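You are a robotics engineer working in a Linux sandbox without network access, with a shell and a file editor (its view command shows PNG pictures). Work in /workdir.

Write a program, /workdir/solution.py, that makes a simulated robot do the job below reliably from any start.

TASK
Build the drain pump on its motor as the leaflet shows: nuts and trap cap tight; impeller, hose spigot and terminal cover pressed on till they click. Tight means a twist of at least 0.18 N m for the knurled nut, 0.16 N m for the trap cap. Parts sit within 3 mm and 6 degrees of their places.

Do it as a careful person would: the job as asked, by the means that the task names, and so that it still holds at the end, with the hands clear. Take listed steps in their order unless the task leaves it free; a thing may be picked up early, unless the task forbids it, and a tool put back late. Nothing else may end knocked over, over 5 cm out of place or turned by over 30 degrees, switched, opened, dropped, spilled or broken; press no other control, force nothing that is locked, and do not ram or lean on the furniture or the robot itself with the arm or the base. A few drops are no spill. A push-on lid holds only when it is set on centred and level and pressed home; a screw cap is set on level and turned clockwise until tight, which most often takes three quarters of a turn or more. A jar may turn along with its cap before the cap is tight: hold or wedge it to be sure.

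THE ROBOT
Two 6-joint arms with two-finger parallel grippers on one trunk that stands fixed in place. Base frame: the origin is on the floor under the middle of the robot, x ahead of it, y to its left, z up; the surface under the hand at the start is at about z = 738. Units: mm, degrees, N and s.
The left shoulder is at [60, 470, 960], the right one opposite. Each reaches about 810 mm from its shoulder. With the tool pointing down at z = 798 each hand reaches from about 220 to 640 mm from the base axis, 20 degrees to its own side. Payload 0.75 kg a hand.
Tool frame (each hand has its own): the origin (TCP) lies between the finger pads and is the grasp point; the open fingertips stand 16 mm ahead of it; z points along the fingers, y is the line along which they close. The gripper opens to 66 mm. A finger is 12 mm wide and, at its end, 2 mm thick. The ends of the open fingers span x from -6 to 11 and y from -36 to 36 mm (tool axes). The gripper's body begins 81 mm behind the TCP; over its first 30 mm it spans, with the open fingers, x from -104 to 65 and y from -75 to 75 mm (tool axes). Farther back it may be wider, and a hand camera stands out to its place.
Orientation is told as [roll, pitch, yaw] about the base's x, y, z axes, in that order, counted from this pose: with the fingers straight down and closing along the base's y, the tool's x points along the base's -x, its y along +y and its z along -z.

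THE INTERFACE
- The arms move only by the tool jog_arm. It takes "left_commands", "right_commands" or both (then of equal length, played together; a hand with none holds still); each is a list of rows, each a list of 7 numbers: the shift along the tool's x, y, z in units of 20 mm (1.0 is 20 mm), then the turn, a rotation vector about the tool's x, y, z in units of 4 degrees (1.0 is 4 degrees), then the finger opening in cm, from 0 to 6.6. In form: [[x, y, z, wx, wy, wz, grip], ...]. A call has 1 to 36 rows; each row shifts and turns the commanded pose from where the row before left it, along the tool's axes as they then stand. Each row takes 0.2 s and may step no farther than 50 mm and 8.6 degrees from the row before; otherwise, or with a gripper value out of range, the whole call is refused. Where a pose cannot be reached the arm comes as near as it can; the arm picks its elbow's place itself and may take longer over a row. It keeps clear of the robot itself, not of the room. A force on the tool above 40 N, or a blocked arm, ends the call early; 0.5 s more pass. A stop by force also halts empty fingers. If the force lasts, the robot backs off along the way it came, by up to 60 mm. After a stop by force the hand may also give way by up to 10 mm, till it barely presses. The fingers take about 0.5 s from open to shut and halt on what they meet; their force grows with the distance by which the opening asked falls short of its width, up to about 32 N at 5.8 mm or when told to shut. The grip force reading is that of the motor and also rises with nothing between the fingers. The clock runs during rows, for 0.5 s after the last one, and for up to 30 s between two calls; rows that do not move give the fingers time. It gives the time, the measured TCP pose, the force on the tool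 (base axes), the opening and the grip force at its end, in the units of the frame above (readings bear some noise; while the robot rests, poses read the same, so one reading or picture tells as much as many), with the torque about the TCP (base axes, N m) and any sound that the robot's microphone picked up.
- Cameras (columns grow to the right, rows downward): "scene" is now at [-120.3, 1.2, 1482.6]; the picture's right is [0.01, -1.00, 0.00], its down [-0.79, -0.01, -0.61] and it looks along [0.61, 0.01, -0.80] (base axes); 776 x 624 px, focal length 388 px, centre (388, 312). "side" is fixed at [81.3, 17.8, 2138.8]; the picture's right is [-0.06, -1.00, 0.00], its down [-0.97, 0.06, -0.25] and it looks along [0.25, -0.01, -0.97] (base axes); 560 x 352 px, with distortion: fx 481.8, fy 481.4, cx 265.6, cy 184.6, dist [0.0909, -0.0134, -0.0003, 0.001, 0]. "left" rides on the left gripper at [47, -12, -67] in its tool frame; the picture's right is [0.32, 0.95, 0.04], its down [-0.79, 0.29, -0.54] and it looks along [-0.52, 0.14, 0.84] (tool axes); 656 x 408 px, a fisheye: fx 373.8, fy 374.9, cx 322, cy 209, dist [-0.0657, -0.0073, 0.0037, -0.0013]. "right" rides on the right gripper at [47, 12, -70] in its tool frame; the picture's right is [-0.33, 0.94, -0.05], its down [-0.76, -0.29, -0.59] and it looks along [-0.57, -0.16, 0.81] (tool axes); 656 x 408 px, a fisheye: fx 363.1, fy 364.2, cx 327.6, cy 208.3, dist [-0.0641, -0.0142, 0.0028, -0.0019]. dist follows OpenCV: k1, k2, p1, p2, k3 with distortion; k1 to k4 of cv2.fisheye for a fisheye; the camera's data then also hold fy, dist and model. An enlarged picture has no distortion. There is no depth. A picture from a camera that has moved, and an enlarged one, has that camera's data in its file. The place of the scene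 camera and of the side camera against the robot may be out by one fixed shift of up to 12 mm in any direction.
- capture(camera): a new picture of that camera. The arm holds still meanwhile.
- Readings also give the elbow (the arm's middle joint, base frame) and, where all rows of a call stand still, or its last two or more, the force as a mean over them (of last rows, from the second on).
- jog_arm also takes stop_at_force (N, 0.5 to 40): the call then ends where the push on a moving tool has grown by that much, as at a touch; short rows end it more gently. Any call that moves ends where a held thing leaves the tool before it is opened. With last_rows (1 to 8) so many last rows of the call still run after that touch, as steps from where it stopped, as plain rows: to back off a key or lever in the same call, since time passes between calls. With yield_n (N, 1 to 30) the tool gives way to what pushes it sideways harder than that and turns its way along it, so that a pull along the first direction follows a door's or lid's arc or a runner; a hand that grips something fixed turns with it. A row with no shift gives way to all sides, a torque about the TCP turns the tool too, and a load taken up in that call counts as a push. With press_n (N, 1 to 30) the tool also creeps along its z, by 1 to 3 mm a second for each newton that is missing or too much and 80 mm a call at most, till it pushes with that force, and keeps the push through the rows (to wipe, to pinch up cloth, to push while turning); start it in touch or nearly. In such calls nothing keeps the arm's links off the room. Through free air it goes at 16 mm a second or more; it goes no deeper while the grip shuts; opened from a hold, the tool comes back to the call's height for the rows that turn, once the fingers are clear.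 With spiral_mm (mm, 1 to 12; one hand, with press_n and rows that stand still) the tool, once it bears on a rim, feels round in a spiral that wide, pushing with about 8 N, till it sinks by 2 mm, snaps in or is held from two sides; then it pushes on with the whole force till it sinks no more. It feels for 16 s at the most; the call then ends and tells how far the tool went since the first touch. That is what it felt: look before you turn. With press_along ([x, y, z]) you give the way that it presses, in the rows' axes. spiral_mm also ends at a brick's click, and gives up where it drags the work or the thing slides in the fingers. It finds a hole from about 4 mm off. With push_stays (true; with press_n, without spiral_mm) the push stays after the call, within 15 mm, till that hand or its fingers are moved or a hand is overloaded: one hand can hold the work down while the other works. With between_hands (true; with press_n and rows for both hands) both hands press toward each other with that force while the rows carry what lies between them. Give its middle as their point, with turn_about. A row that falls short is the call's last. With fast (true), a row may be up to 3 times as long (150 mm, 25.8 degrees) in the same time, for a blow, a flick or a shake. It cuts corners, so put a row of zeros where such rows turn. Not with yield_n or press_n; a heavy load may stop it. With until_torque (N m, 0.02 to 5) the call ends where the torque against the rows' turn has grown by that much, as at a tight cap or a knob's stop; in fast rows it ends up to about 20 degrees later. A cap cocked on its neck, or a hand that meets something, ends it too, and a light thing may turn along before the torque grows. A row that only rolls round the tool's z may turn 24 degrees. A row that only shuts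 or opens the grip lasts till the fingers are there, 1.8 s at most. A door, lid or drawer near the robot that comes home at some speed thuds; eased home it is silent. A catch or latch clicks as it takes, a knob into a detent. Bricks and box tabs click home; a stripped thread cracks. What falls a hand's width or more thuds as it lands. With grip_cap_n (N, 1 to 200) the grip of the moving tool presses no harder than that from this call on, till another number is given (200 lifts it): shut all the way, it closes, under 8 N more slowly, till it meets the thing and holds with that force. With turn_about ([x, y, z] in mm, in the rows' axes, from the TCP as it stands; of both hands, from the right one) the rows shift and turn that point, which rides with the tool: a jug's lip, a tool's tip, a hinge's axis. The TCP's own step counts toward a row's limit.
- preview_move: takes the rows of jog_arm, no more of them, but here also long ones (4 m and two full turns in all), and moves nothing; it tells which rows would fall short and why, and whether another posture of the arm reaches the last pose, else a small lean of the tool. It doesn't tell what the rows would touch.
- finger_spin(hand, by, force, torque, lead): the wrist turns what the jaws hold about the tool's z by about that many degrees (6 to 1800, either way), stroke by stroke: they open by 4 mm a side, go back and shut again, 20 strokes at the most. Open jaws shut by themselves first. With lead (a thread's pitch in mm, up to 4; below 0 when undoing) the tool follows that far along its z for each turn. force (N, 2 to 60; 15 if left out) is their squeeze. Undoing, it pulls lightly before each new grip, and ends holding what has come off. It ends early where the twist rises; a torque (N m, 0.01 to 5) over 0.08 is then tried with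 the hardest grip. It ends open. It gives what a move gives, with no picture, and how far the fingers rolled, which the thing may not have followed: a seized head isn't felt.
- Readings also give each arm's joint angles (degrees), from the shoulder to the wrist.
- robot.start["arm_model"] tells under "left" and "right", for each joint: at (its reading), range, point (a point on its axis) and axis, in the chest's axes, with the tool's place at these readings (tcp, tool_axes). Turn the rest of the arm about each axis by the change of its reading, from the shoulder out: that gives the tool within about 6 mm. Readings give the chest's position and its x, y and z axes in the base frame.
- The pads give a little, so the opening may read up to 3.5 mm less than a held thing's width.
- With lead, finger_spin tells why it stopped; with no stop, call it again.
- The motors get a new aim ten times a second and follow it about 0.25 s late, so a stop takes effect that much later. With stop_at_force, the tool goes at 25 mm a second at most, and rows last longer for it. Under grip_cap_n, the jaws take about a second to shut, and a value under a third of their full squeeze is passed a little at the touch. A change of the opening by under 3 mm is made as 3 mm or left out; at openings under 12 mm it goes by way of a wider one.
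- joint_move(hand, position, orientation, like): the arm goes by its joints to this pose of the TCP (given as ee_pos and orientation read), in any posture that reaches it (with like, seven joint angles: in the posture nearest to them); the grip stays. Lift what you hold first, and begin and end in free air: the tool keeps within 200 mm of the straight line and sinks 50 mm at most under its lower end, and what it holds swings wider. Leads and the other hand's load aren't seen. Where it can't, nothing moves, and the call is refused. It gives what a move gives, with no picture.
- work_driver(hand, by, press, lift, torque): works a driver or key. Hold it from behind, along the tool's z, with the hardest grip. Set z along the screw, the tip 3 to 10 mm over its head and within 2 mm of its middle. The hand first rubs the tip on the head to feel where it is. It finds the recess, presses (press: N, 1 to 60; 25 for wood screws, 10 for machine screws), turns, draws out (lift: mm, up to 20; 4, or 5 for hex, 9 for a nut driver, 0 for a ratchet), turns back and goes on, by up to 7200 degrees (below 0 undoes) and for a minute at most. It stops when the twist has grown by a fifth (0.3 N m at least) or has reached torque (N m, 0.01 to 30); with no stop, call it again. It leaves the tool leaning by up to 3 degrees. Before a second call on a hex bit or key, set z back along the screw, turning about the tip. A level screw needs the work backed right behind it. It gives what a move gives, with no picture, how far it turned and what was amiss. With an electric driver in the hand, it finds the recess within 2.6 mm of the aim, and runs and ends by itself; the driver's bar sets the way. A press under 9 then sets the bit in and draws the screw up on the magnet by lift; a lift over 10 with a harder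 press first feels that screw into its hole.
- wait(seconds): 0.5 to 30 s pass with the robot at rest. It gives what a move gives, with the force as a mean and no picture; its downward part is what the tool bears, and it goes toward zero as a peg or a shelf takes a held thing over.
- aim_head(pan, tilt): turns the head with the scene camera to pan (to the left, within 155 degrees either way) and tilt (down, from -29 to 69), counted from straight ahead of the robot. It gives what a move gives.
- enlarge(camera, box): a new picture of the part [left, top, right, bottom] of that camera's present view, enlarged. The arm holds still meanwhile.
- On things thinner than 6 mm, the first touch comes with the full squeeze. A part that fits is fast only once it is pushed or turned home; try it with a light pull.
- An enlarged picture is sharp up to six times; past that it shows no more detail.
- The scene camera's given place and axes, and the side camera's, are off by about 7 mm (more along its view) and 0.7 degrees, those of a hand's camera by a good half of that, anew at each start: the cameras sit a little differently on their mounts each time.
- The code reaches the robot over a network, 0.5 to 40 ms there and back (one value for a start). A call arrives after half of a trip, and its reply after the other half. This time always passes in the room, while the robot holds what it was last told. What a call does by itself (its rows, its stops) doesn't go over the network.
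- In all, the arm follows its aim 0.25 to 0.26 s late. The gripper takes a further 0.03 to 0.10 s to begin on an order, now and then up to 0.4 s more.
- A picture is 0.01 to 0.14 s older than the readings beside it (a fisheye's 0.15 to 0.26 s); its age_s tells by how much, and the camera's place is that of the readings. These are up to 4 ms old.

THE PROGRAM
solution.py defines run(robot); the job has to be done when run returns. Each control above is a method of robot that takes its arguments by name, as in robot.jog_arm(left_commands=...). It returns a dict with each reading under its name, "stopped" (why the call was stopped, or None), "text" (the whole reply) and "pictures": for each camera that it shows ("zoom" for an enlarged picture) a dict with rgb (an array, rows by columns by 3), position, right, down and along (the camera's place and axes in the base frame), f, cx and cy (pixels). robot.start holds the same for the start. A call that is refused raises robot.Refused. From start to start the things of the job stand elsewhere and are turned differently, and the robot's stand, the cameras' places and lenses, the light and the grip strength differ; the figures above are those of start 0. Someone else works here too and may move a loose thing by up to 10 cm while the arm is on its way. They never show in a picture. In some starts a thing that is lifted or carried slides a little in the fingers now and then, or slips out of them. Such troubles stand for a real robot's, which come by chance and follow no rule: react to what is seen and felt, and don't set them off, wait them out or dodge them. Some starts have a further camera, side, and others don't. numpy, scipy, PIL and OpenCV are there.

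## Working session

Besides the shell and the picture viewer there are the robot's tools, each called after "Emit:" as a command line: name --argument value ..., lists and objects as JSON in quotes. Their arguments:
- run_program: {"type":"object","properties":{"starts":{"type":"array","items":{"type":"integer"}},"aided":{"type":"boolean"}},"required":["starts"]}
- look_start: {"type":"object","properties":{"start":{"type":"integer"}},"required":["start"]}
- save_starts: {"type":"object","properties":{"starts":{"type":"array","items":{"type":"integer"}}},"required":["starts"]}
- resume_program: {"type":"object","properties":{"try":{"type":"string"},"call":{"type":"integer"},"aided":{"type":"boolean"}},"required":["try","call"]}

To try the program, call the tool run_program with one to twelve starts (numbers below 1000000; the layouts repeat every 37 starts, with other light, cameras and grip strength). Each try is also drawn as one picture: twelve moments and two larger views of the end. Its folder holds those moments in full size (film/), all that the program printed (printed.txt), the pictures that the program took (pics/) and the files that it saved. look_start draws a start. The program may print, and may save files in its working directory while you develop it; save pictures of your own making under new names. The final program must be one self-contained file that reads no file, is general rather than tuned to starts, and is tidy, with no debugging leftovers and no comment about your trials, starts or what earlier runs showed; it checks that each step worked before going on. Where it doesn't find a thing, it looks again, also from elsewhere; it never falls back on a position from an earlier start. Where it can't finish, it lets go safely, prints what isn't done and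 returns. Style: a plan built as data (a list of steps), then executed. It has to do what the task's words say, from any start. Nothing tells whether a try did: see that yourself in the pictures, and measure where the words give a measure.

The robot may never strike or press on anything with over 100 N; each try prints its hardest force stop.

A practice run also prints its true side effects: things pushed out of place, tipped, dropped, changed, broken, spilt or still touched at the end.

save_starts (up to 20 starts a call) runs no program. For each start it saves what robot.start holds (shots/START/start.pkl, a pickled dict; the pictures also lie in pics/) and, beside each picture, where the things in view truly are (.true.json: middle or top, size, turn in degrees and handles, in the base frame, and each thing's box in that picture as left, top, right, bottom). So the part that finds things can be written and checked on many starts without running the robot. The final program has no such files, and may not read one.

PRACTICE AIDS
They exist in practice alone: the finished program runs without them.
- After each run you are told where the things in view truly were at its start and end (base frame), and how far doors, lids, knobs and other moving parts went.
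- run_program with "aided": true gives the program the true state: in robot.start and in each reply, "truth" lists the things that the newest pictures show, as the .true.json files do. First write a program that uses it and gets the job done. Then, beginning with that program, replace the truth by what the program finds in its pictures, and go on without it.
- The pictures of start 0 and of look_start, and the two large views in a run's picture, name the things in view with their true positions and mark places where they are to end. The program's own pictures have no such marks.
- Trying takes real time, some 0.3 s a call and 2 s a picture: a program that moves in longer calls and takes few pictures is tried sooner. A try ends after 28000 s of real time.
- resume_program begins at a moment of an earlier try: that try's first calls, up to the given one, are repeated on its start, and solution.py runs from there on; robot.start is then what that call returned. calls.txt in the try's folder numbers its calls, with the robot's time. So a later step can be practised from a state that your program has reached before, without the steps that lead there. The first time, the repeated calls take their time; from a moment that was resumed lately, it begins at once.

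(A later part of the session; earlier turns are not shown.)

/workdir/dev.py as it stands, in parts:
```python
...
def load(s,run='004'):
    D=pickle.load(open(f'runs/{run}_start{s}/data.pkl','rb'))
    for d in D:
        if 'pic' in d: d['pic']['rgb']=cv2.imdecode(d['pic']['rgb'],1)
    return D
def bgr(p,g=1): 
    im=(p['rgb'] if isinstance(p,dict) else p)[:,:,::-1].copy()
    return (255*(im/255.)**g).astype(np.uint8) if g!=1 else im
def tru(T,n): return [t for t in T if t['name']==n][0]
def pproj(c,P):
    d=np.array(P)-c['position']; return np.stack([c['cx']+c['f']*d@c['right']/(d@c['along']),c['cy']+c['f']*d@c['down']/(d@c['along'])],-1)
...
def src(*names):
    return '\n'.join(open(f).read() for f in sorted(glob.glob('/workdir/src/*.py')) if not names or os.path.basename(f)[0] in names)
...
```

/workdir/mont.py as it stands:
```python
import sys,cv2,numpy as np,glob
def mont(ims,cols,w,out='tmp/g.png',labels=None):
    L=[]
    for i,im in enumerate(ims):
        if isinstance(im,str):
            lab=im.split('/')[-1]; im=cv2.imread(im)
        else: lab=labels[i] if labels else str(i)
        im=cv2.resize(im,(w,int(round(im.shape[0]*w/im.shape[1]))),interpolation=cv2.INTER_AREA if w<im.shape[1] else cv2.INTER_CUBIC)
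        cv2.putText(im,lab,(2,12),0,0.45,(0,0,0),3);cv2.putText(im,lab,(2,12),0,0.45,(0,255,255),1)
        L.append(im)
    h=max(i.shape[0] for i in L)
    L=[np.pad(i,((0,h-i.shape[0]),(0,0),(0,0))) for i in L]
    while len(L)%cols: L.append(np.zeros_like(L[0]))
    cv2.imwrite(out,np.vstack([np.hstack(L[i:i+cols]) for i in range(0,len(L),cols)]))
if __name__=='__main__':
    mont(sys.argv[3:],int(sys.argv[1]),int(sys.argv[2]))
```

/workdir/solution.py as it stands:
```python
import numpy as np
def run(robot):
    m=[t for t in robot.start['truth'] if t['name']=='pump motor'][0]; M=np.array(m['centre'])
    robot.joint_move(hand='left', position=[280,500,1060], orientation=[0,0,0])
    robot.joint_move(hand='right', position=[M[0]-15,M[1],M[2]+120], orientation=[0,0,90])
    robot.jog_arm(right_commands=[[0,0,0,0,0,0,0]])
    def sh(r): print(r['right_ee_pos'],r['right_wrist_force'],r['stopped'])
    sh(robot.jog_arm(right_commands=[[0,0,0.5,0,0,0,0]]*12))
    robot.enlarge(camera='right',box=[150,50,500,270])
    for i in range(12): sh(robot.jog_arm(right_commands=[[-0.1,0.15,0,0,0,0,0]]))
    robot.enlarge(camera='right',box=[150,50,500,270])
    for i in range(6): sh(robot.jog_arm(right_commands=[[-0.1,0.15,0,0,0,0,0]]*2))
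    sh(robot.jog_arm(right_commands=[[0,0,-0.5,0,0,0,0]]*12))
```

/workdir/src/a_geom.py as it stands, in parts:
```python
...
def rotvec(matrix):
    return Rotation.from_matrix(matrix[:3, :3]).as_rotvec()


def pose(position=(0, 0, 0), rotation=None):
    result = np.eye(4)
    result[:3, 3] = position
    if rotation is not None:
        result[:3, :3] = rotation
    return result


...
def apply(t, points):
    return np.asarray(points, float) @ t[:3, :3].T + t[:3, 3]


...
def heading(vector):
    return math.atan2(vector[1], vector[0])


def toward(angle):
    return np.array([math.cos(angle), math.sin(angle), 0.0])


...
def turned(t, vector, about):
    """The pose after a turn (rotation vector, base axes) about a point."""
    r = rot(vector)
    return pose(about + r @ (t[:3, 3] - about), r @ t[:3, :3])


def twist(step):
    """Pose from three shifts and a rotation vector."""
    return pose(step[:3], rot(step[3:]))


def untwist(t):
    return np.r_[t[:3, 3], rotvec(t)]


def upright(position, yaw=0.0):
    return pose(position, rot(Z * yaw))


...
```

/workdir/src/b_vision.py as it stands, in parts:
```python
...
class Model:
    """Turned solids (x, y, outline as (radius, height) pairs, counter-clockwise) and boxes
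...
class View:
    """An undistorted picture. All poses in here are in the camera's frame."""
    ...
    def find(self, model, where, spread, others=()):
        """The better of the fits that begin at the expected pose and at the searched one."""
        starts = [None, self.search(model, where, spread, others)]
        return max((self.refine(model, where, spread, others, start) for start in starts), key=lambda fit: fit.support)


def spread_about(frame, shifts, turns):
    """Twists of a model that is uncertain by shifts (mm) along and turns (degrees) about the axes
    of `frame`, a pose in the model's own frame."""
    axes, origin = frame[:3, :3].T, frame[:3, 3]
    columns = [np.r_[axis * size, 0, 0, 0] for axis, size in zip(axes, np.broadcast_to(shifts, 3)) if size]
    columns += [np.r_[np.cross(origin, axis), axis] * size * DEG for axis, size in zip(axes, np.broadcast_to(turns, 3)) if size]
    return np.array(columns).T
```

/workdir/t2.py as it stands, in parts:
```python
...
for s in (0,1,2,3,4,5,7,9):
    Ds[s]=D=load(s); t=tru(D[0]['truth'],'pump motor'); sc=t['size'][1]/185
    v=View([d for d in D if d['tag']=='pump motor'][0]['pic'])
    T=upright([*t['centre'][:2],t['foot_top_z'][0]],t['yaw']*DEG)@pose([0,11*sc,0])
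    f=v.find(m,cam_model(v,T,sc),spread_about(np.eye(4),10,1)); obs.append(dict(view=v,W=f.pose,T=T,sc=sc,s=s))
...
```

View /workdir/tmp/g.png

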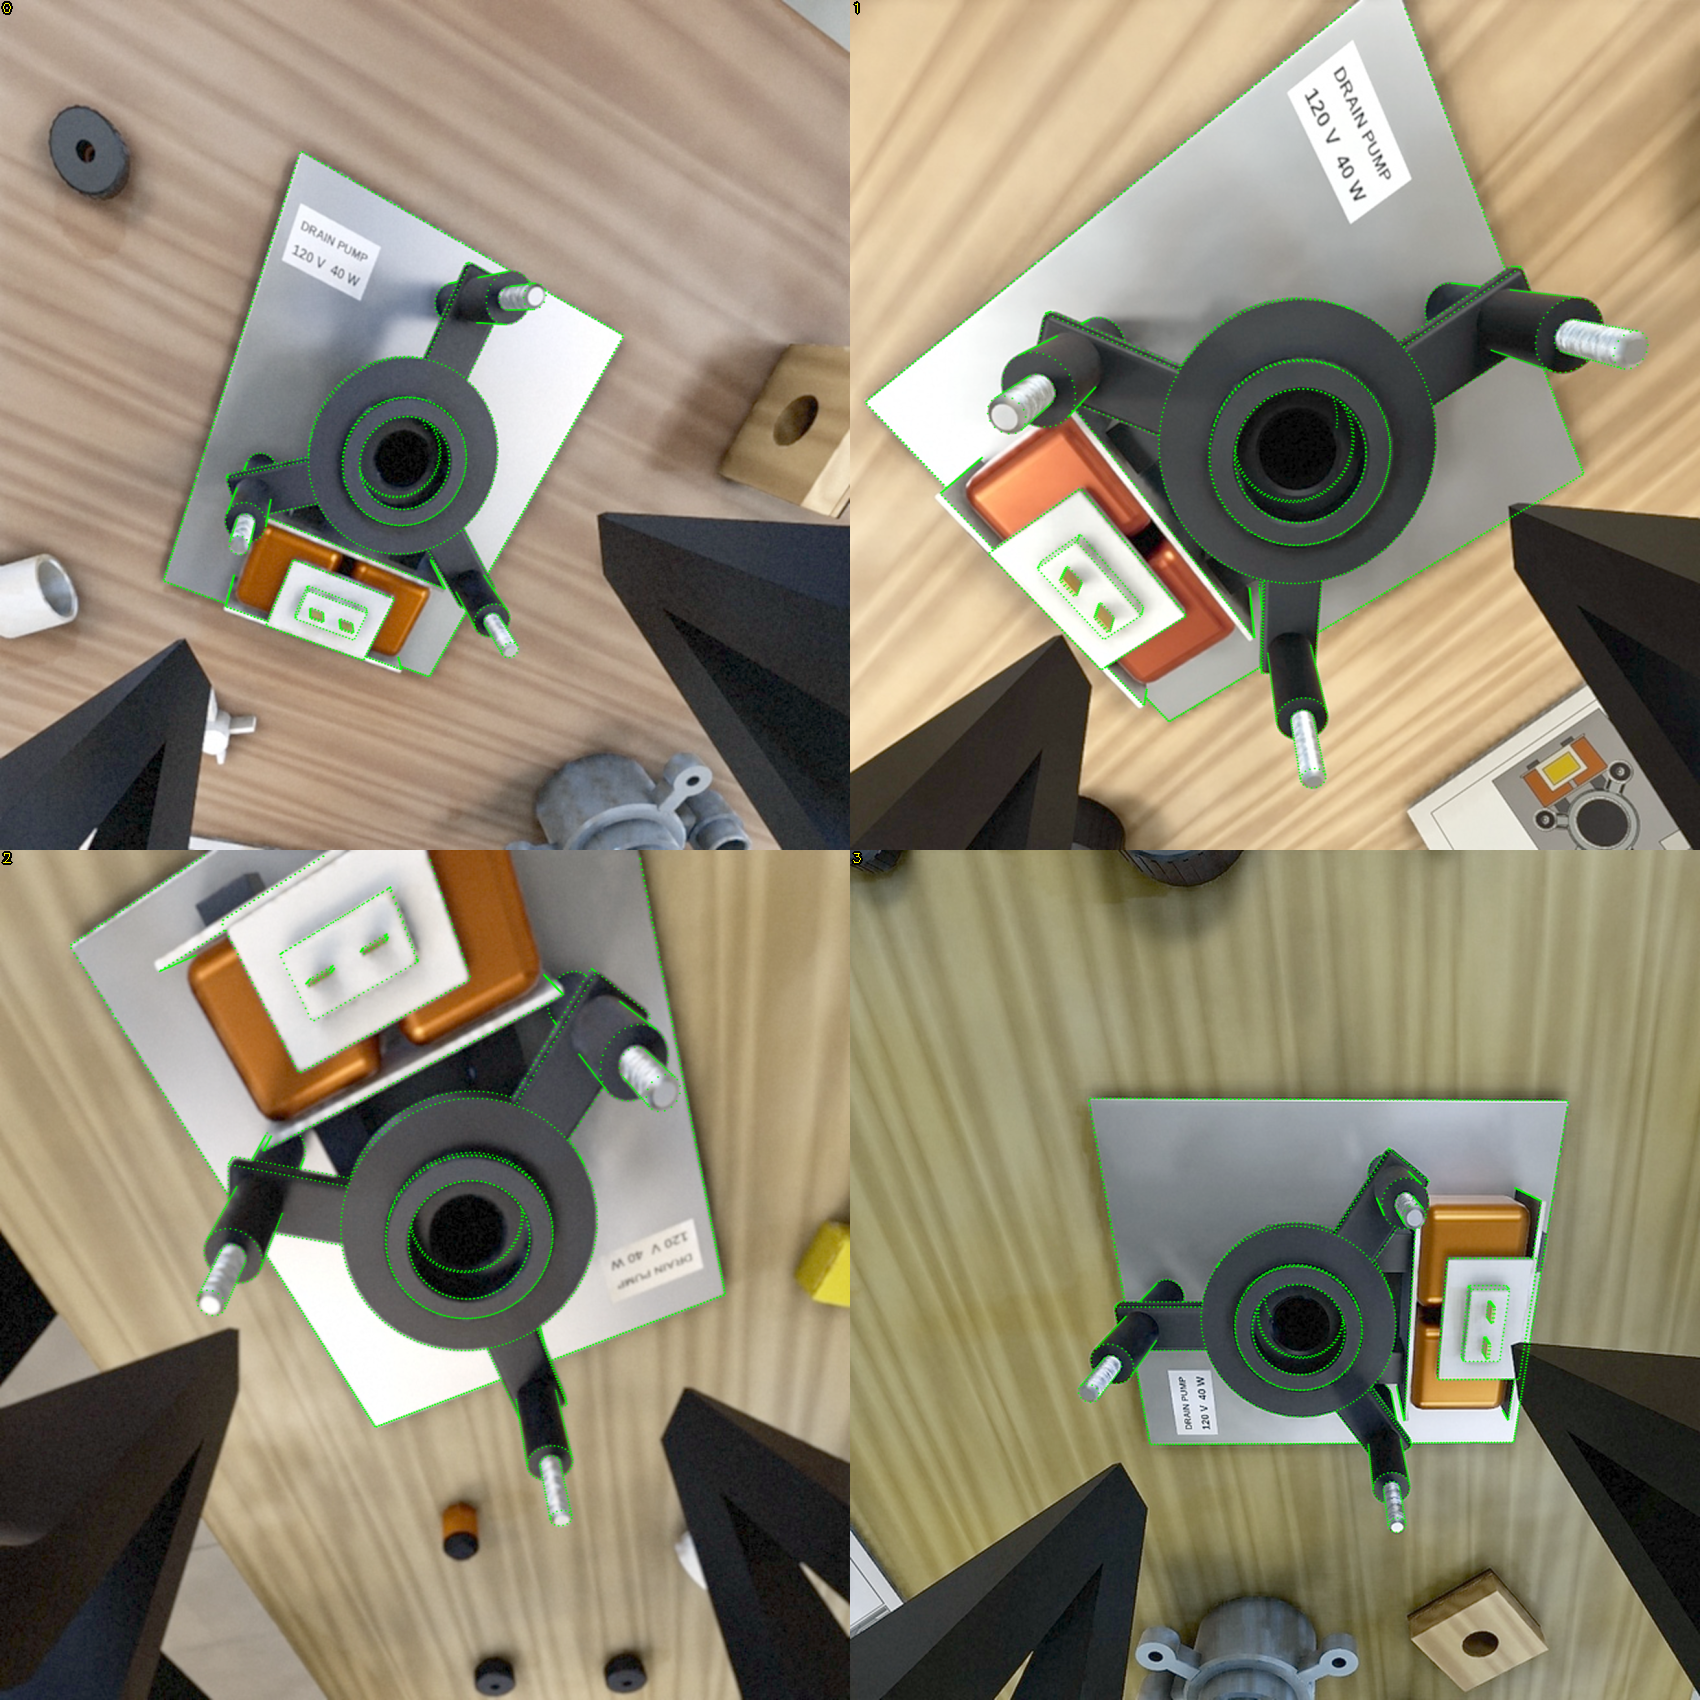

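```bash
cd /workdir && cat > src/c_parts.py <<'E'


# ---------------------------------------------------------------- the pump, at its nominal size

STUDS = [tuple(60 * toward(angle * DEG)[:2]) for angle in (90, -35, 215)]

MOTOR = Model(
    [(0, 0, [(24, 6), (24, 46.6), (37, 46.6), (37, 54), (23.9, 54), (23.9, 56.8), (17.4, 56.8), (17, 45), (11, 45), (11, 12)])]
    + [(x, y, [(6.9, 6), (6.9, 90.3), (3, 90.3), (3, 114), (2.2, 115), (0, 115)]) for x, y in STUDS],
    [(-75, 75, -105, 80, 5.5, 6, 0), (-24.2, 24.2, -90, -56, 42, 45.7, 0), (-14.2, 14.2, -79.3, -65, 45.7, 51.4, 0),
     (-44, 44, -90.4, -88.6, 6, 44.2, 0), (-44, 44, -45.3, -43.5, 6, 44.2, 0),
     (4, 10, -72.5, -71.9, 51.4, 60.8, 0), (-10, -4, -72.5, -71.9, 51.4, 60.8, 0)]
    + [(30, 68.5, -8.5, 8.5, 47, 53.7, heading(stud)) for stud in STUDS],
    [(-40, 40, -88, -46, 7, 42, 0), (-31, 31, -44, 12, 14, 35, 0), (-28, 28, -95, -90, 14, 35, 0)])
E
cat > t3.py <<'E'
from dev import *
exec(src('a','b','c'))
out={}
for s in (1,2,3,4,5,7,9):
    D=load(s); t=tru(D[0]['truth'],'pump motor'); sc=t['size'][1]/185
    T=upright([*t['centre'][:2],t['foot_top_z'][0]],t['yaw']*DEG)@pose([0,12.5*sc,0]); L=[]
    for dd in [x for x in D if x['tag'].endswith('zoom')]:
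        v=View(dd['pic']); W=inv(v.told)@T; W[:3,3]/=sc
        f=v.find(MOTOR,W,spread_about(inv(W)@pose([0,0,-80]),6,2.5))
        f=v.find(MOTOR,f.pose,spread_about(np.eye(4),3,1.5))
        L.append(dict(hand=dd['tag'][:-4],rd=dd['rd'],told=v.told,W=f.pose,info=f.information,sup=f.support))
    out[s]=(T,sc,L); print(s,min(l['sup'] for l in L),np.mean([l['sup'] for l in L]))
pickle.dump(out,open('tmp/cal.pkl','wb'))
E
python3 t3.py; cat > t4.py <<'E'
from dev import *
exec(src('a'))
from scipy.optimize import least_squares
out=pickle.load(open('tmp/cal.pkl','rb'))
def fk(q,S):
    R=rot(Z*q[0])@rot(Y*q[1]); e=S+R@[59.55,0,300]; R=R@rot(Y*(q[2]-90*DEG)); w=e+R@[300,0,0]
    R=R@rot(X*q[3])@rot(Y*q[4])@rot(X*q[5]); return pose(w+R@[199.8,0,0],R@np.array([[0,0,1],[0,1,0],[-1,0,0]]))
for s,(T,sc,L) in out.items():
    for h,sg in(('right',1),('left',-1)):
        LL=[l for l in L if l['hand']==h]; S=np.array([60,-sg*470,960.])
        if len(LL)<6: continue
        for l in LL:
            r=l['rd']; q=np.delete(r[h+'_joint angles'],2)*DEG*[sg,1,1,sg,1,sg]
            l['T']=pose(r[h+'_ee_pos'],Rotation.from_euler('xyz',r[h+'_orientation'],degrees=True).as_matrix()@np.diag([-1,1,-1]))
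            l['q']=least_squares(lambda q:untwist(inv(l['T'])@fk(q,S))*[1,1,1,100,100,100],q).x
            l['M']=inv(l['T'])@l['told']
        def res(p):
            o=[]
            for l in LL:
                W=l['W'].copy(); W[:3,3]*=sc*(1+p[12])
                C=T@upright(p[13:16],p[16])@inv(W)
                Tt=C@inv(twist(p[6:12])@l['M'])
                Tp=fk(l['q']+p[:6],S); Rr=rot(Z*l['q'][0])
                o.append(np.r_[(Tt[:3,3]-Tp[:3,3])@Rr,rotvec(Tt[:3,:3]@Tp[:3,:3].T)@Rr/DEG])
            return np.array(o)
        sig=np.r_[[2*DEG]*6,[3]*3,[.3*DEG]*3,.002,.3,.3,.3,.3*DEG]
        r=least_squares(lambda x:np.r_[(res(x*sig)*[2,2,2,6,6,6]).ravel(),x],np.zeros(17)); p=r.x*sig
        print(s,h,len(LL),'dq',p[:6]/DEG,'mount',p[6:9],p[9:12]/DEG,'sc',round(p[12],4),p[13:16],'rms',res(p).std(0))
        if s in(2,4): print(np.c_[res(p*0),res(p),np.array([l['q'] for l in LL])/DEG].round(1))
E
python3 t4.py
```

```text
1 0.7203747630119324 0.7447910010814667
2 0.6325904726982117 0.6872080381099994
3 0.671336829662323 0.708909327785174
4 0.6486137509346008 0.7006523162126541
5 0.6590947508811951 0.6840287983417511
7 0.6841943860054016 0.7138117626309395
9 0.7163658738136292 0.7502677291631699
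1 right 9 dq [-0.32 -0.75  0.81  1.05 -0.26 -0.04] mount [ 5.26 -1.92  0.74] [-0.25 -0.04 -0.  ] sc 0.0 [ 0.15 -0.12  0.06] rms [0.14 0.26 0.15 0.02 0.03 0.04]
2 right 11 dq [ 0.2  -1.03  1.4   1.15 -2.71 -1.71] mount [ 6.03 -1.44 -1.77] [ 0.07  0.15 -0.04] sc 0.0006 [ 0.38 -0.22  0.03] rms [0.38 0.4  0.59 0.05 0.05 0.04]
[[  -2.3    3.7    3.5    1.    -2.2    1.8    0.    -0.4   -0.1   -0.     0.    -0.    54.2   35.9   63.3    0.1   82.3   -0.1]
 [  -1.3    8.4    2.     1.4   -1.9    2.5   -0.8    0.7   -1.1    0.     0.     0.1   60.4   47.2   36.8   -8.4  104.7   34. ]
 [   0.6   11.4    3.7    1.3   -2.3    2.    -0.     0.4    0.1   -0.    -0.     0.    56.8   37.3   52.5   -0.3   93.2   72.2]
 [   2.4    9.3    7.1    0.7   -2.7    1.1   -0.1   -0.9    1.2   -0.1   -0.1   -0.1   49.6   25.4   79.6   10.7   67.   102.4]
 [  -1.1   10.3    3.6    1.2   -2.3    1.9   -0.4    0.1   -0.1   -0.1   -0.1    0.    55.1   35.4   60.6    0.1   84.9   61.5]
 [  -1.7    5.6    2.9    1.4   -2.     2.2   -0.5    0.1   -0.8    0.1    0.1    0.    56.9   45.9   42.2   -3.9  100.1   12. ]
 [   0.     1.3    3.7    1.1   -2.3    1.9    0.5    0.     0.4   -0.    -0.     0.    53.7   35.2   59.3   -0.2   88.4  -30.8]
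 [   7.5    1.1    3.5    1.    -2.6    2.1   -0.4    0.1   -0.5    0.    -0.1   -0.    52.6   38.7   47.3   -0.2   94.6 -111.6]
 [   0.7   -0.     4.1    0.8   -2.3    1.7    0.1   -0.     0.4   -0.1   -0.    -0.1   54.    32.4   71.2   -0.6   74.4  -50.2]
 [  -1.9    4.2    3.5    1.1   -2.2    2.     0.4    0.1    0.3   -0.    -0.     0.    54.2   32.5   60.1   -0.    89.6   -0.3]
 [  -1.9    3.9    3.6    1.1   -2.2    1.9    0.1   -0.3    0.1   -0.     0.    -0.    54.4   37.2   57.2   -0.2   89.1   -0.1]]
3 right 12 dq [-0.63 -1.62  2.26  3.11 -3.01  2.41] mount [-5.59 -1.5   4.22] [0.02 0.01 0.05] sc 0.0003 [0.6  0.82 0.2 ] rms [0.87 0.69 0.66 0.05 0.05 0.1 ]
4 left 10 dq [-0.37  1.03 -1.2   1.92  0.94  1.51] mount [-2.99  3.38 -0.34] [-0.04 -0.    0.03] sc -0.0002 [-0.28 -0.42 -0.13] rms [0.34 0.49 0.25 0.07 0.03 0.07]
[[   4.1    6.7   -3.     1.9    0.8   -1.7    0.3    0.4    0.    -0.1    0.1   -0.1  -51.4   45.6   40.4    0.1   94.6    0.1]
 [   5.4    5.3   -2.2    1.8    1.    -1.7    0.2    0.8   -0.2   -0.1    0.    -0.1  -55.5   45.    42.7    7.5   94.4   26.6]
 [   4.7    1.    -3.     1.8    0.8   -1.8    0.2   -0.1    0.4   -0.1   -0.    -0.   -51.2   51.    39.     0.2   91.    70.4]
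 [   5.1    1.7   -3.2    1.8    0.8   -1.5    0.5   -0.1    0.3   -0.1    0.     0.   -50.2   50.5   32.7   -0.    98.4   61.9]
 [   3.9    4.    -5.     2.     0.5   -2.2   -0.6   -0.9   -0.2    0.1    0.     0.1  -44.8   43.8   56.   -12.4   79.8   19.5]
 [   1.9    7.7   -3.     2.     0.9   -1.8    0.4    0.3    0.1    0.1    0.1    0.   -51.5   50.6   40.9   -0.1   89.3  -29.8]
 [  -3.6    4.7   -2.9    1.9    0.9   -1.6    0.4    0.     0.3    0.1    0.1    0.   -52.2   53.6   31.6   -0.    96.  -110.5]
 [  -0.1    6.8   -5.1    1.9    0.5   -1.8    0.    -0.6    0.2    0.1    0.     0.1  -45.8   51.    37.3  -11.6   95.5  -46. ]
 [   3.7    6.8   -3.4    1.8    0.9   -1.9    0.2    0.4   -0.1   -0.     0.1   -0.1  -51.4   51.2   41.3   -0.2   90.7   -0.3]
 [   3.9    5.7   -4.4    1.9    0.7   -2.1   -0.5   -0.3   -0.4   -0.     0.1    0.   -47.    40.9   55.8   -7.7   82.2    5.4]]
5 left 9 dq [ 1.74 -0.5   0.17 -4.12  0.8  -1.38] mount [ 0.29 -1.6  -2.85] [-0.01 -0.2  -0.03] sc -0.0002 [ 0.04 -0.03 -0.01] rms [0.05 0.3  0.25 0.02 0.03 0.05]
7 left 8 dq [-0.54 -1.05  1.    0.82 -1.37 -1.94] mount [-0.8  -0.38  3.36] [ 0.42  0.14 -0.04] sc 0.0006 [0.25 0.18 0.08] rms [0.38 0.25 0.26 0.05 0.06 0.03]
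9 right 11 dq [ 1.5   0.6  -0.94 -4.1   0.1  -2.25] mount [ 5.22 -0.34 -9.74] [-0.28 -0.01 -0.05] sc -0.0015 [ 0.27 -0.18 -0.09] rms [0.36 0.18 0.21 0.06 0.04 0.04]
```

```bash
cd /workdir && cat > t4.py <<'E'
from dev import *
exec(src('a'))
from scipy.optimize import least_squares
out=pickle.load(open('tmp/cal.pkl','rb'))
def fk(q,S,l=(0,0,0)):
    R=rot(Z*q[0])@rot(Y*q[1]); e=S+R@[59.55,0,300+l[0]]; R=R@rot(Y*(q[2]-90*DEG)); w=e+R@[300+l[1],0,0]
    R=R@rot(X*q[3])@rot(Y*q[4])@rot(X*q[5]); return pose(w+R@[199.8+l[2],0,0],R@np.array([[0,0,1],[0,1,0],[-1,0,0]]))
sets=[]
for s,(T,sc,L) in out.items():
    for h,sg in(('right',1),('left',-1)):
        LL=[l for l in L if l['hand']==h]; S=np.array([60,-sg*470,960.])
        if len(LL)<6: continue
        qp=np.array([0,-.3,2,0,1.5,0])
        for l in LL:
            r=l['rd']; q=np.delete(r[h+'_joint angles'],2)*DEG*[sg,1,1,sg,1,sg]
            l['T']=pose(r[h+'_ee_pos'],Rotation.from_euler('xyz',r[h+'_orientation'],degrees=True).as_matrix()@np.diag([-1,1,-1]))
            l['q']=least_squares(lambda q:untwist(inv(l['T'])@fk(q,S))*[1,1,1,100,100,100],q).x
            l['M']=inv(l['T'])@l['told']; l['dir']=np.clip((l['q']-qp)/(.5*DEG),-1,1); qp=l['q']
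        sets.append((s,T,sc,LL,S))
G=dict(link=(slice(17,20),1.5),base=(slice(20,23),3),tilt=(slice(23,25),.5*DEG),gain=(slice(25,31),.01),sag=(slice(31,33),1*DEG),lash=(slice(33,39),.2*DEG))
for on in [[]]+[[k] for k in G]+[list(G)]+[[j for j in G if j!=k] for k in G]:
    cs=[]
    for s,T,sc,LL,S in sets:
        def res(p):
            o=[]
            for l in LL:
                W=l['W'].copy(); W[:3,3]*=sc*(1+p[12])
                Tt=T@upright(p[13:16],p[16])@inv(W)@inv(twist(p[6:12])@l['M']); q=l['q']
                dq=p[:6]+p[25:31]*(q-[0,.5,1.2,0,1.5,0])+p[33:39]*l['dir']; dq[1]+=p[31]*(np.sin(q[1]+.2)+.6*np.sin(q[1]+q[2])); dq[2]+=p[32]*np.sin(q[1]+q[2])
                Tp=turned(fk(q+dq,S+p[20:23],p[17:20]),[*p[23:25],0],S); Rr=rot(Z*l['q'][0])
                o.append(np.r_[(Tt[:3,3]-Tp[:3,3])@Rr,rotvec(Tt[:3,:3]@Tp[:3,:3].T)@Rr/DEG])
            return np.array(o)
        sig=np.r_[[2*DEG]*6,[3]*3,[.3*DEG]*3,.002,.3,.3,.3,.3*DEG,np.zeros(22)]
        for k in on: sig[G[k][0]]=G[k][1]
        r=least_squares(lambda x:np.r_[(res(x*sig)*[7,7,7,25,25,25]).ravel(),x],np.zeros(39),max_nfev=3); p=r.x*sig; cs.append(2*r.cost)
        if len(on)==6: print(s,res(p).std(0),'mount',p[6:9],'link',p[17:20],'base',p[20:23],p[23:25]/DEG,'gain%',p[25:31]*100,'sag',p[31:33]/DEG,'lash',p[33:]/DEG)
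    print(on,np.round(cs),sum(cs).round())
E
python3 t4.py
```

```text
[] [  65.  516. 8651.  312.  122.  170. 2702.] 12538.0
['link'] [  41.  387. 7608.  109.  116.   59. 2100.] 10421.0
['base'] [  37.  324. 6330.   71.  118.   38. 1847.] 8765.0
['tilt'] [  63.  472. 8590.  300.   68.  170. 2569.] 12232.0
['gain'] [  34.  305. 8622.  184.  111.  120. 2585.] 11961.0
['sag'] [  64.  416. 8344.  295.  117.  158. 2601.] 11997.0
['lash'] [  39.  390. 8540.  185.  111.  121. 2611.] 11998.0
1 [0.11 0.06 0.08 0.02 0.02 0.01] mount [ 5.38 -2.04 -0.27] link [ 0.19 -0.43 -0.03] base [-0.7  -0.48 -0.5 ] [0.14 0.02] gain% [ 0.09  0.21  0.31 -0.35 -0.12 -0.05] sag [0.1  0.06] lash [ 0.01 -0.   -0.02  0.01 -0.01  0.01]
2 [0.29 0.34 0.15 0.05 0.05 0.05] mount [ 5.63 -1.53 -0.81] link [-0.07 -0.37 -0.2 ] base [-0.72 -1.52 -0.07] [-0.04 -0.11] gain% [ 0.36  0.26 -0.06 -0.18 -0.14  0.01] sag [0.07 0.11] lash [ 0.01  0.02 -0.01 -0.01 -0.01  0.01]
3 [1.58 1.78 0.3  0.08 0.1  0.03] mount [-2.87 -0.79  0.85] link [-0.47 -0.41  0.22] base [-1.83 -0.66 -0.91] [0.08 0.05] gain% [-0.04  0.02 -0.05 -0.03 -0.02 -0.01] sag [-0.08  0.13] lash [ 0.01  0.01 -0.   -0.01  0.01  0.  ]
4 [0.13 0.15 0.09 0.04 0.03 0.04] mount [-3.14  3.47  1.92] link [0.17 0.23 0.52] base [ 0.9  -2.33  2.14] [0.15 0.17] gain% [-0.27 -0.12 -0.06 -0.36 -0.13  0.02] sag [-0.06 -0.03] lash [0.   0.01 0.02 0.02 0.01 0.02]
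5 [0.06 0.15 0.21 0.02 0.03 0.03] mount [ 0.34 -1.58 -1.97] link [-0.    0.39 -0.49] base [0.61 0.31 0.15] [-0.38  0.46] gain% [ 0.2   0.15 -0.16 -0.11 -0.09 -0.01] sag [-0.24  0.  ] lash [ 0.01 -0.01 -0.01 -0.01 -0.01  0.01]
7 [0.15 0.07 0.07 0.02 0.04 0.02] mount [-1.16  0.   -0.13] link [-0.34 -0.41 -0.02] base [-2.82 -0.53 -1.29] [-0.05  0.03] gain% [ 0.19  0.16  0.16 -0.16 -0.11  0.02] sag [0.04 0.04] lash [ 0.    0.   -0.01 -0.    0.01  0.01]
9 [0.79 0.94 0.26 0.15 0.14 0.05] mount [ 3.92 -0.19 -0.88] link [ 0.46  0.39 -0.22] base [1.05 1.04 0.75] [-0.13 -0.17] gain% [ 0.23  0.02  0.1  -0.03 -0.05  0.06] sag [-0.07 -0.13] lash [ 0.02  0.01  0.01 -0.02 -0.01 -0.  ]
['link', 'base', 'tilt', 'gain', 'sag', 'lash'] [  21.  179. 5532.   53.   58.   30. 1304.] 7177.0
['base', 'tilt', 'gain', 'sag', 'lash'] [  21.  181. 6087.   53.   60.   31. 1507.] 7941.0
['link', 'tilt', 'gain', 'sag', 'lash'] [  21.  222. 7232.   75.   59.   44. 1747.] 9400.0
['link', 'base', 'gain', 'sag', 'lash'] [  22.  186. 5576.   54.   99.   30. 1433.] 7400.0
['link', 'base', 'tilt', 'sag', 'lash'] [  27.  215. 5543.   56.   61.   32. 1373.] 7307.0
['link', 'base', 'tilt', 'gain', 'lash'] [  21.  182. 5612.   53.   59.   30. 1326.] 7283.0
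['link', 'base', 'tilt', 'gain', 'sag'] [  28.  199. 5595.   59.   62.   33. 1376.] 7351.0
```

```bash
cd /workdir && sed -i 's/,max_nfev=3)/,method="lm",max_nfev=200)/' t4.py && python3 t4.py
```

```text
[] [ 56. 282. 620. 169.  93.  98. 135.] 1453.0
['link'] [ 41.  92. 131.  83.  88.  44. 105.] 584.0
['base'] [ 37.  73. 101.  70.  88.  31. 110.] 510.0
['tilt'] [ 54. 195. 533. 160.  55.  97. 129.] 1223.0
['gain'] [ 33. 115. 232. 110.  82.  57. 107.] 737.0
['sag'] [ 55. 198. 541. 158.  91.  89. 132.] 1264.0
['lash'] [ 39. 229. 493. 132.  81.  77. 120.] 1171.0
1 [0.11 0.06 0.08 0.02 0.02 0.01] mount [ 5.38 -2.04 -0.27] link [ 0.19 -0.42 -0.03] base [-0.68 -0.5  -0.5 ] [0.14 0.02] gain% [ 0.09  0.21  0.31 -0.35 -0.12 -0.05] sag [0.1  0.06] lash [ 0.01 -0.   -0.02  0.01 -0.01  0.01]
2 [0.11 0.1  0.11 0.02 0.03 0.02] mount [ 5.89 -1.76 -4.29] link [-0.79 -1.19 -0.98] base [-3.95 -1.78  2.01] [-0.11 -0.23] gain% [ 0.45 -0.12  0.1  -0.02 -0.01 -0.01] sag [ 0.1  -0.83] lash [-0.    0.01 -0.02  0.01 -0.    0.  ]
3 [0.12 0.09 0.12 0.02 0.02 0.03] mount [-5.57 -1.77  3.22] link [-1.27 -1.94  0.81] base [-6.13 -0.03 -1.15] [0.17 0.1 ] gain% [ 0.82  0.28 -0.17 -0.4  -0.43  0.04] sag [-0.17 -0.24] lash [ 0.    0.02  0.01  0.01  0.01 -0.01]
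4 [0.13 0.14 0.1  0.04 0.03 0.03] mount [-3.19  3.48  2.99] link [0.04 0.29 0.86] base [ 0.77 -2.69  3.13] [0.23 0.26] gain% [ 0.03 -0.09 -0.12 -0.51 -0.33  0.02] sag [-0.09 -0.07] lash [0.   0.01 0.02 0.03 0.02 0.02]
5 [0.05 0.12 0.2  0.02 0.03 0.03] mount [ 0.37 -1.58 -2.78] link [-0.78  1.08 -0.67] base [ 1.1   0.67 -0.66] [-0.35  0.56] gain% [ 0.43  0.5  -0.35 -0.01 -0.27 -0.01] sag [-0.58 -0.11] lash [ 0.01 -0.01 -0.01 -0.   -0.01  0.01]
7 [0.11 0.09 0.06 0.02 0.02 0.02] mount [-1.15  0.12 -0.86] link [-0.48 -0.49 -0.17] base [-3.88 -1.62 -1.75] [-0.13 -0.01] gain% [ 0.29  0.18  0.22 -0.   -0.11  0.02] sag [ 0.09 -0.16] lash [ 0.    0.   -0.01 -0.    0.01  0.  ]
9 [0.18 0.14 0.14 0.04 0.03 0.02] mount [ 5.29 -0.33 -6.46] link [ 0.56  1.58 -1.49] base [0.56 0.54 1.22] [-0.03  0.11] gain% [-0.7   0.62  0.09 -1.02  0.57  0.03] sag [-0.16 -0.48] lash [ 0.   -0.    0.   -0.   -0.02 -0.  ]
['link', 'base', 'tilt', 'gain', 'sag', 'lash'] [21. 48. 54. 50. 46. 26. 77.] 322.0
['base', 'tilt', 'gain', 'sag', 'lash'] [21. 50. 59. 51. 48. 26. 81.] 335.0
['link', 'tilt', 'gain', 'sag', 'lash'] [21. 55. 71. 61. 47. 31. 78.] 365.0
['link', 'base', 'gain', 'sag', 'lash'] [22. 55. 66. 51. 68. 27. 77.] 366.0
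['link', 'base', 'tilt', 'sag', 'lash'] [27. 49. 61. 53. 50. 27. 88.] 356.0
['link', 'base', 'tilt', 'gain', 'lash'] [21. 49. 54. 50. 48. 26. 78.] 325.0
['link', 'base', 'tilt', 'gain', 'sag'] [28. 57. 60. 57. 49. 28. 81.] 359.0
```

```bash
cd /workdir
cat > src/d_kin.py <<'E'


# ---------------------------------------------------------------- arm kinematics

UPPER_ARM, FOREARM, HAND_LENGTH = (59.55, 300.0), 300.0, 199.8
TOOL_AXES = np.array([[0.0, 0, 1], [0, 1, 0], [-1, 0, 0]])
FINGERS_DOWN = np.diag([-1.0, 1, -1])
JOINT_LOW = np.array([-170, -98, 14, -170, -100, -172]) * DEG
JOINT_HIGH = np.array([170, 67, 173, 170, 122, 172]) * DEG


def forward(q, shoulder, longer=(0, 0, 0)):
    r = rot(Z * q[0]) @ rot(Y * q[1])
    elbow = shoulder + r @ (UPPER_ARM[0], 0, UPPER_ARM[1] + longer[0])
    r = r @ rot(Y * (q[2] - 90 * DEG))
    wrist = elbow + r[:, 0] * (FOREARM + longer[1])
    r = r @ rot(X * q[3]) @ rot(Y * q[4]) @ rot(X * q[5])
    return pose(wrist + r[:, 0] * (HAND_LENGTH + longer[2]), r @ TOOL_AXES)


def inverse(tool, shoulder):
    """Joint angles with the elbow up and the wrist unflipped, or None out of reach."""
    x, y, z = tool[:3, 3] - HAND_LENGTH * tool[:3, 2] - shoulder
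    upper, span = math.hypot(*UPPER_ARM), math.sqrt(x * x + y * y + z * z)
    if not 60 < span < upper + FOREARM:
        return None
    bend, kink = math.acos((span ** 2 - upper ** 2 - FOREARM ** 2) / (2 * upper * FOREARM)), math.atan2(*UPPER_ARM)
    lean = math.atan2(math.hypot(x, y), z) - math.atan2(FOREARM * math.sin(bend), upper + FOREARM * math.cos(bend))
    q = [math.atan2(y, x), lean - kink, bend + kink]
    r = (rot(Z * q[0]) @ rot(Y * (q[1] + q[2] - 90 * DEG))).T @ tool[:3, :3] @ TOOL_AXES.T
    return np.array(q + [math.atan2(r[1, 0], -r[2, 0]), math.acos(np.clip(r[0, 0], -1, 1)), math.atan2(r[0, 1], r[0, 2])])
E
cat > build.py <<'E'
import sys,glob,os
names=sys.argv[1]
code=''.join(open(f).read() for f in sorted(glob.glob('/workdir/src/*.py')) if names=='all' or os.path.basename(f)[0] in names)
for f in sys.argv[2:]: code+='\n\n'+open(f).read()
open('/workdir/solution.py','w').write(code); compile(code,'solution.py','exec')
E
cat > exp.py <<'E'
import pickle
def run(robot):
    S=np.array([60,-470,960.]); log=[]; D=[]
    def rd(r): return inverse(pose(r['right_ee_pos'],Rotation.from_euler('xyz',r['right_orientation'],degrees=True).as_matrix()@FINGERS_DOWN),S)
    robot.joint_move(hand='left', position=[280,500,1060], orientation=[0,0,0])
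    robot.aim_head(pan=0,tilt=40)
    for o in ([0,50,0],[50,0,-90],[0,-50,170]):
        r=robot.joint_move(hand='right', position=[260,-60,1030], orientation=o); r=robot.wait(seconds=1)
        p=robot.enlarge(camera='scene',box=[310,190,550,400])['pictures']['zoom']; D.append((p,r['right_ee_pos'],r['right_orientation']))
    for P in ([400,-90,900],[330,-400,860]):
        r=robot.joint_move(hand='right', position=P, orientation=[0,0,30]); cmd=pose(P,rot(Z*30*DEG)@FINGERS_DOWN); qc=inverse(cmd,S)
        log.append(('jm',qc.copy(),rd(r)))
        def go(qs,tag):
            nonlocal cmd
            rows=[]
            for q in qs:
                T=forward(q,S); t=untwist(inv(cmd)@T); cmd=T; rows.append([*(t[:3]/20),*(t[3:]/DEG/4),6.6])
            r=robot.jog_arm(right_commands=rows); log.append((tag,q.copy(),rd(r),r['right_wrist_force'],r['right_torque']))
        for s in [0,1,1,1,.3,.3,.1,.1,.1,.1,.1,0,0,-1,-1,-1,-1,-.3,-.3,-.1,-.1,-.1,-.1,-.1,0,0,5,0,-5,0]:
            qc=qc+s*DEG*np.array([1,1,-1,1,1,1]); go([qc],s)
        for k in range(2):
            go([qc+a*DEG*np.array([1,2,-1.5,1,1,1]) for a in (1,1,-.85,-.85,.7,.7,-.6,-.6,.5,.5,-.4,-.4,.3,.3,-.2,-.2,0)],'dith')
    pickle.dump((log,D),open('data.pkl','wb'))
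E
python3 build.py ad exp.py
```

```text
(no output)
```

Emit:
run_program --starts '[3,9]'

```text
start 3: the program crashed; ended at 39 s after 39 calls; force stops 0; side effects: none; picture: runs/006_start3/film.png
truly, at the start (base frame, mm): pump motor middle [430.0, -120.0, 794.0], turned -15.0 degrees; magnet rotor middle [274.0, 63.0, 767.0], turned -72.0 degrees; shaft seal middle [341.0, -390.0, 741.0]; gasket ring middle [542.0, 294.0, 737.0]; pump housing middle [477.0, 124.0, 774.0], turned -124.0 degrees; check valve middle [267.0, -251.0, 747.0], turned 22.0 degrees; coin strainer middle [545.0, -430.0, 755.0], turned 48.0 degrees; impeller middle [625.0, -284.0, 745.0], turned 90.0 degrees; knurled nut middle [290.0, 251.0, 742.0], turned -4.0 degrees; knurled nut middle [402.0, 394.0, 742.0], turned 14.0 degrees; knurled nut middle [261.0, -416.0, 742.0], turned -173.0 degrees; hose spigot middle [395.0, -429.0, 751.0], turned 76.0 degrees; trap cap middle [489.0, -327.0, 749.0], turned -98.0 degrees; terminal cover middle [333.0, -325.0, 744.0], turned -19.0 degrees; rotor block middle [353.0, 186.0, 744.0], turned -115.0 degrees; leaflet middle [728.0, 9.0, 874.0], turned -95.0 degrees
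truly, at the end (base frame, mm): pump motor middle [430.0, -120.0, 794.0], turned -15.0 degrees; magnet rotor middle [274.0, 63.0, 767.0], turned -72.0 degrees; shaft seal middle [341.0, -390.0, 741.0]; gasket ring middle [542.0, 294.0, 737.0]; pump housing middle [477.0, 124.0, 774.0], turned -124.0 degrees; check valve middle [267.0, -251.0, 747.0], turned 22.0 degrees; coin strainer middle [545.0, -430.0, 755.0], turned 48.0 degrees; impeller middle [625.0, -284.0, 745.0], turned 90.0 degrees; knurled nut middle [290.0, 251.0, 742.0], turned -4.0 degrees; knurled nut middle [402.0, 394.0, 742.0], turned 14.0 degrees; knurled nut middle [261.0, -416.0, 742.0], turned -173.0 degrees; hose spigot middle [395.0, -429.0, 751.0], turned 76.0 degrees; trap cap middle [489.0, -327.0, 749.0], turned -98.0 degrees; terminal cover middle [333.0, -325.0, 744.0], turned -19.0 degrees; rotor block middle [353.0, 186.0, 744.0], turned -115.0 degrees; leaflet middle [728.0, 9.0, 874.0], turned -95.0 degrees
Traceback (most recent call last):
  File "solution.py", line 139, in run
    qc=qc+s*DEG*np.array([1,1,-1,1,1,1]); go([qc],s)
                                          ~~^^^^^^^^
  File "solution.py", line 137, in go
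    r=robot.jog_arm(right_commands=rows); log.append((tag,q.copy(),rd(r),r['right_wrist_force'],r['right_torque']))
Refused: row 1 steps farther than a row can; nothing moved

start 9: the program crashed; ended at 40 s after 39 calls; force stops 0; side effects: none; picture: runs/006_start9/film.png
truly, at the start (base frame, mm): pump motor middle [426.0, -41.0, 789.0], turned -93.0 degrees; magnet rotor middle [396.0, 230.0, 765.0], turned -138.0 degrees; shaft seal middle [296.0, 420.0, 742.0]; gasket ring middle [435.0, 402.0, 739.0]; pump housing middle [490.0, 173.0, 771.0], turned -7.0 degrees; check valve middle [310.0, 19.0, 747.0], turned -77.0 degrees; coin strainer middle [315.0, -353.0, 754.0], turned -161.0 degrees; impeller middle [317.0, -415.0, 745.0], turned -141.0 degrees; knurled nut middle [558.0, -189.0, 743.0], turned 113.0 degrees; knurled nut middle [367.0, 260.0, 743.0], turned -93.0 degrees; knurled nut middle [550.0, -328.0, 743.0], turned -21.0 degrees; hose spigot middle [490.0, -397.0, 751.0], turned 49.0 degrees; trap cap middle [464.0, -197.0, 749.0], turned -131.0 degrees; terminal cover middle [378.0, -201.0, 744.0], turned 60.0 degrees; rotor block middle [355.0, 154.0, 744.0], turned -55.0 degrees
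truly, at the end (base frame, mm): pump motor middle [426.0, -41.0, 789.0], turned -93.0 degrees; magnet rotor middle [396.0, 230.0, 765.0], turned -138.0 degrees; shaft seal middle [296.0, 420.0, 742.0]; gasket ring middle [435.0, 402.0, 739.0]; pump housing middle [490.0, 173.0, 771.0], turned -7.0 degrees; check valve middle [310.0, 19.0, 747.0], turned -77.0 degrees; coin strainer middle [315.0, -353.0, 754.0], turned -161.0 degrees; impeller middle [317.0, -415.0, 745.0], turned -141.0 degrees; knurled nut middle [558.0, -189.0, 743.0], turned 113.0 degrees; knurled nut middle [367.0, 260.0, 743.0], turned -93.0 degrees; knurled nut middle [550.0, -328.0, 743.0], turned -21.0 degrees; hose spigot middle [490.0, -397.0, 751.0], turned 49.0 degrees; trap cap middle [464.0, -197.0, 749.0], turned -131.0 degrees; terminal cover middle [378.0, -201.0, 744.0], turned 60.0 degrees; rotor block middle [355.0, 154.0, 744.0], turned -55.0 degrees; leaflet middle [772.0, 81.0, 867.0], turned -83.0 degrees
Traceback (most recent call last):
  File "solution.py", line 139, in run
    qc=qc+s*DEG*np.array([1,1,-1,1,1,1]); go([qc],s)
                                          ~~^^^^^^^^
  File "solution.py", line 137, in go
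    r=robot.jog_arm(right_commands=rows); log.append((tag,q.copy(),rd(r),r['right_wrist_force'],r['right_torque']))
Refused: row 1 steps farther than a row can; nothing moved
```

```bash
cd /workdir && python3 - <<'E'
from dev import *
exec(src('a','d'))
for s in (3,9):
    log,D=pickle.load(open(f'runs/006_start{s}/data.pkl','rb')); qp=log[0][2]
    for l in log[:33 if s==9 else 66]:
        print(str(l[0]).ljust(5),' '.join('%5.2f'%x for x in (l[1]-l[2])/DEG),' |',' '.join('%5.2f'%x for x in (l[2]-qp)/DEG)); qp=l[2]
ims=[]
for p,P,o in D:
    T=pose(P,Rotation.from_euler('xyz',o,degrees=True).as_matrix()@FINGERS_DOWN); im=bgr(p,.6)
    side=abs(o[2])==90
    for a in range(-100,101,20):
        for z in range(-200,21,20):
            u,v=pproj(p,apply(T,[a,0,z] if side else [0,a,z])); cv2.circle(im,(int(u),int(v)),2 if a and z else 3,(0,255,0) if a and z else (0,0,255),-1)
    ims.append(im)
mont(ims[:2],2,776)
E
```

```text
Traceback (most recent call last):
  File "<stdin>", line 4, in <module>
FileNotFoundError: [Errno 2] No such file or directory: 'runs/006_start3/data.pkl'
```

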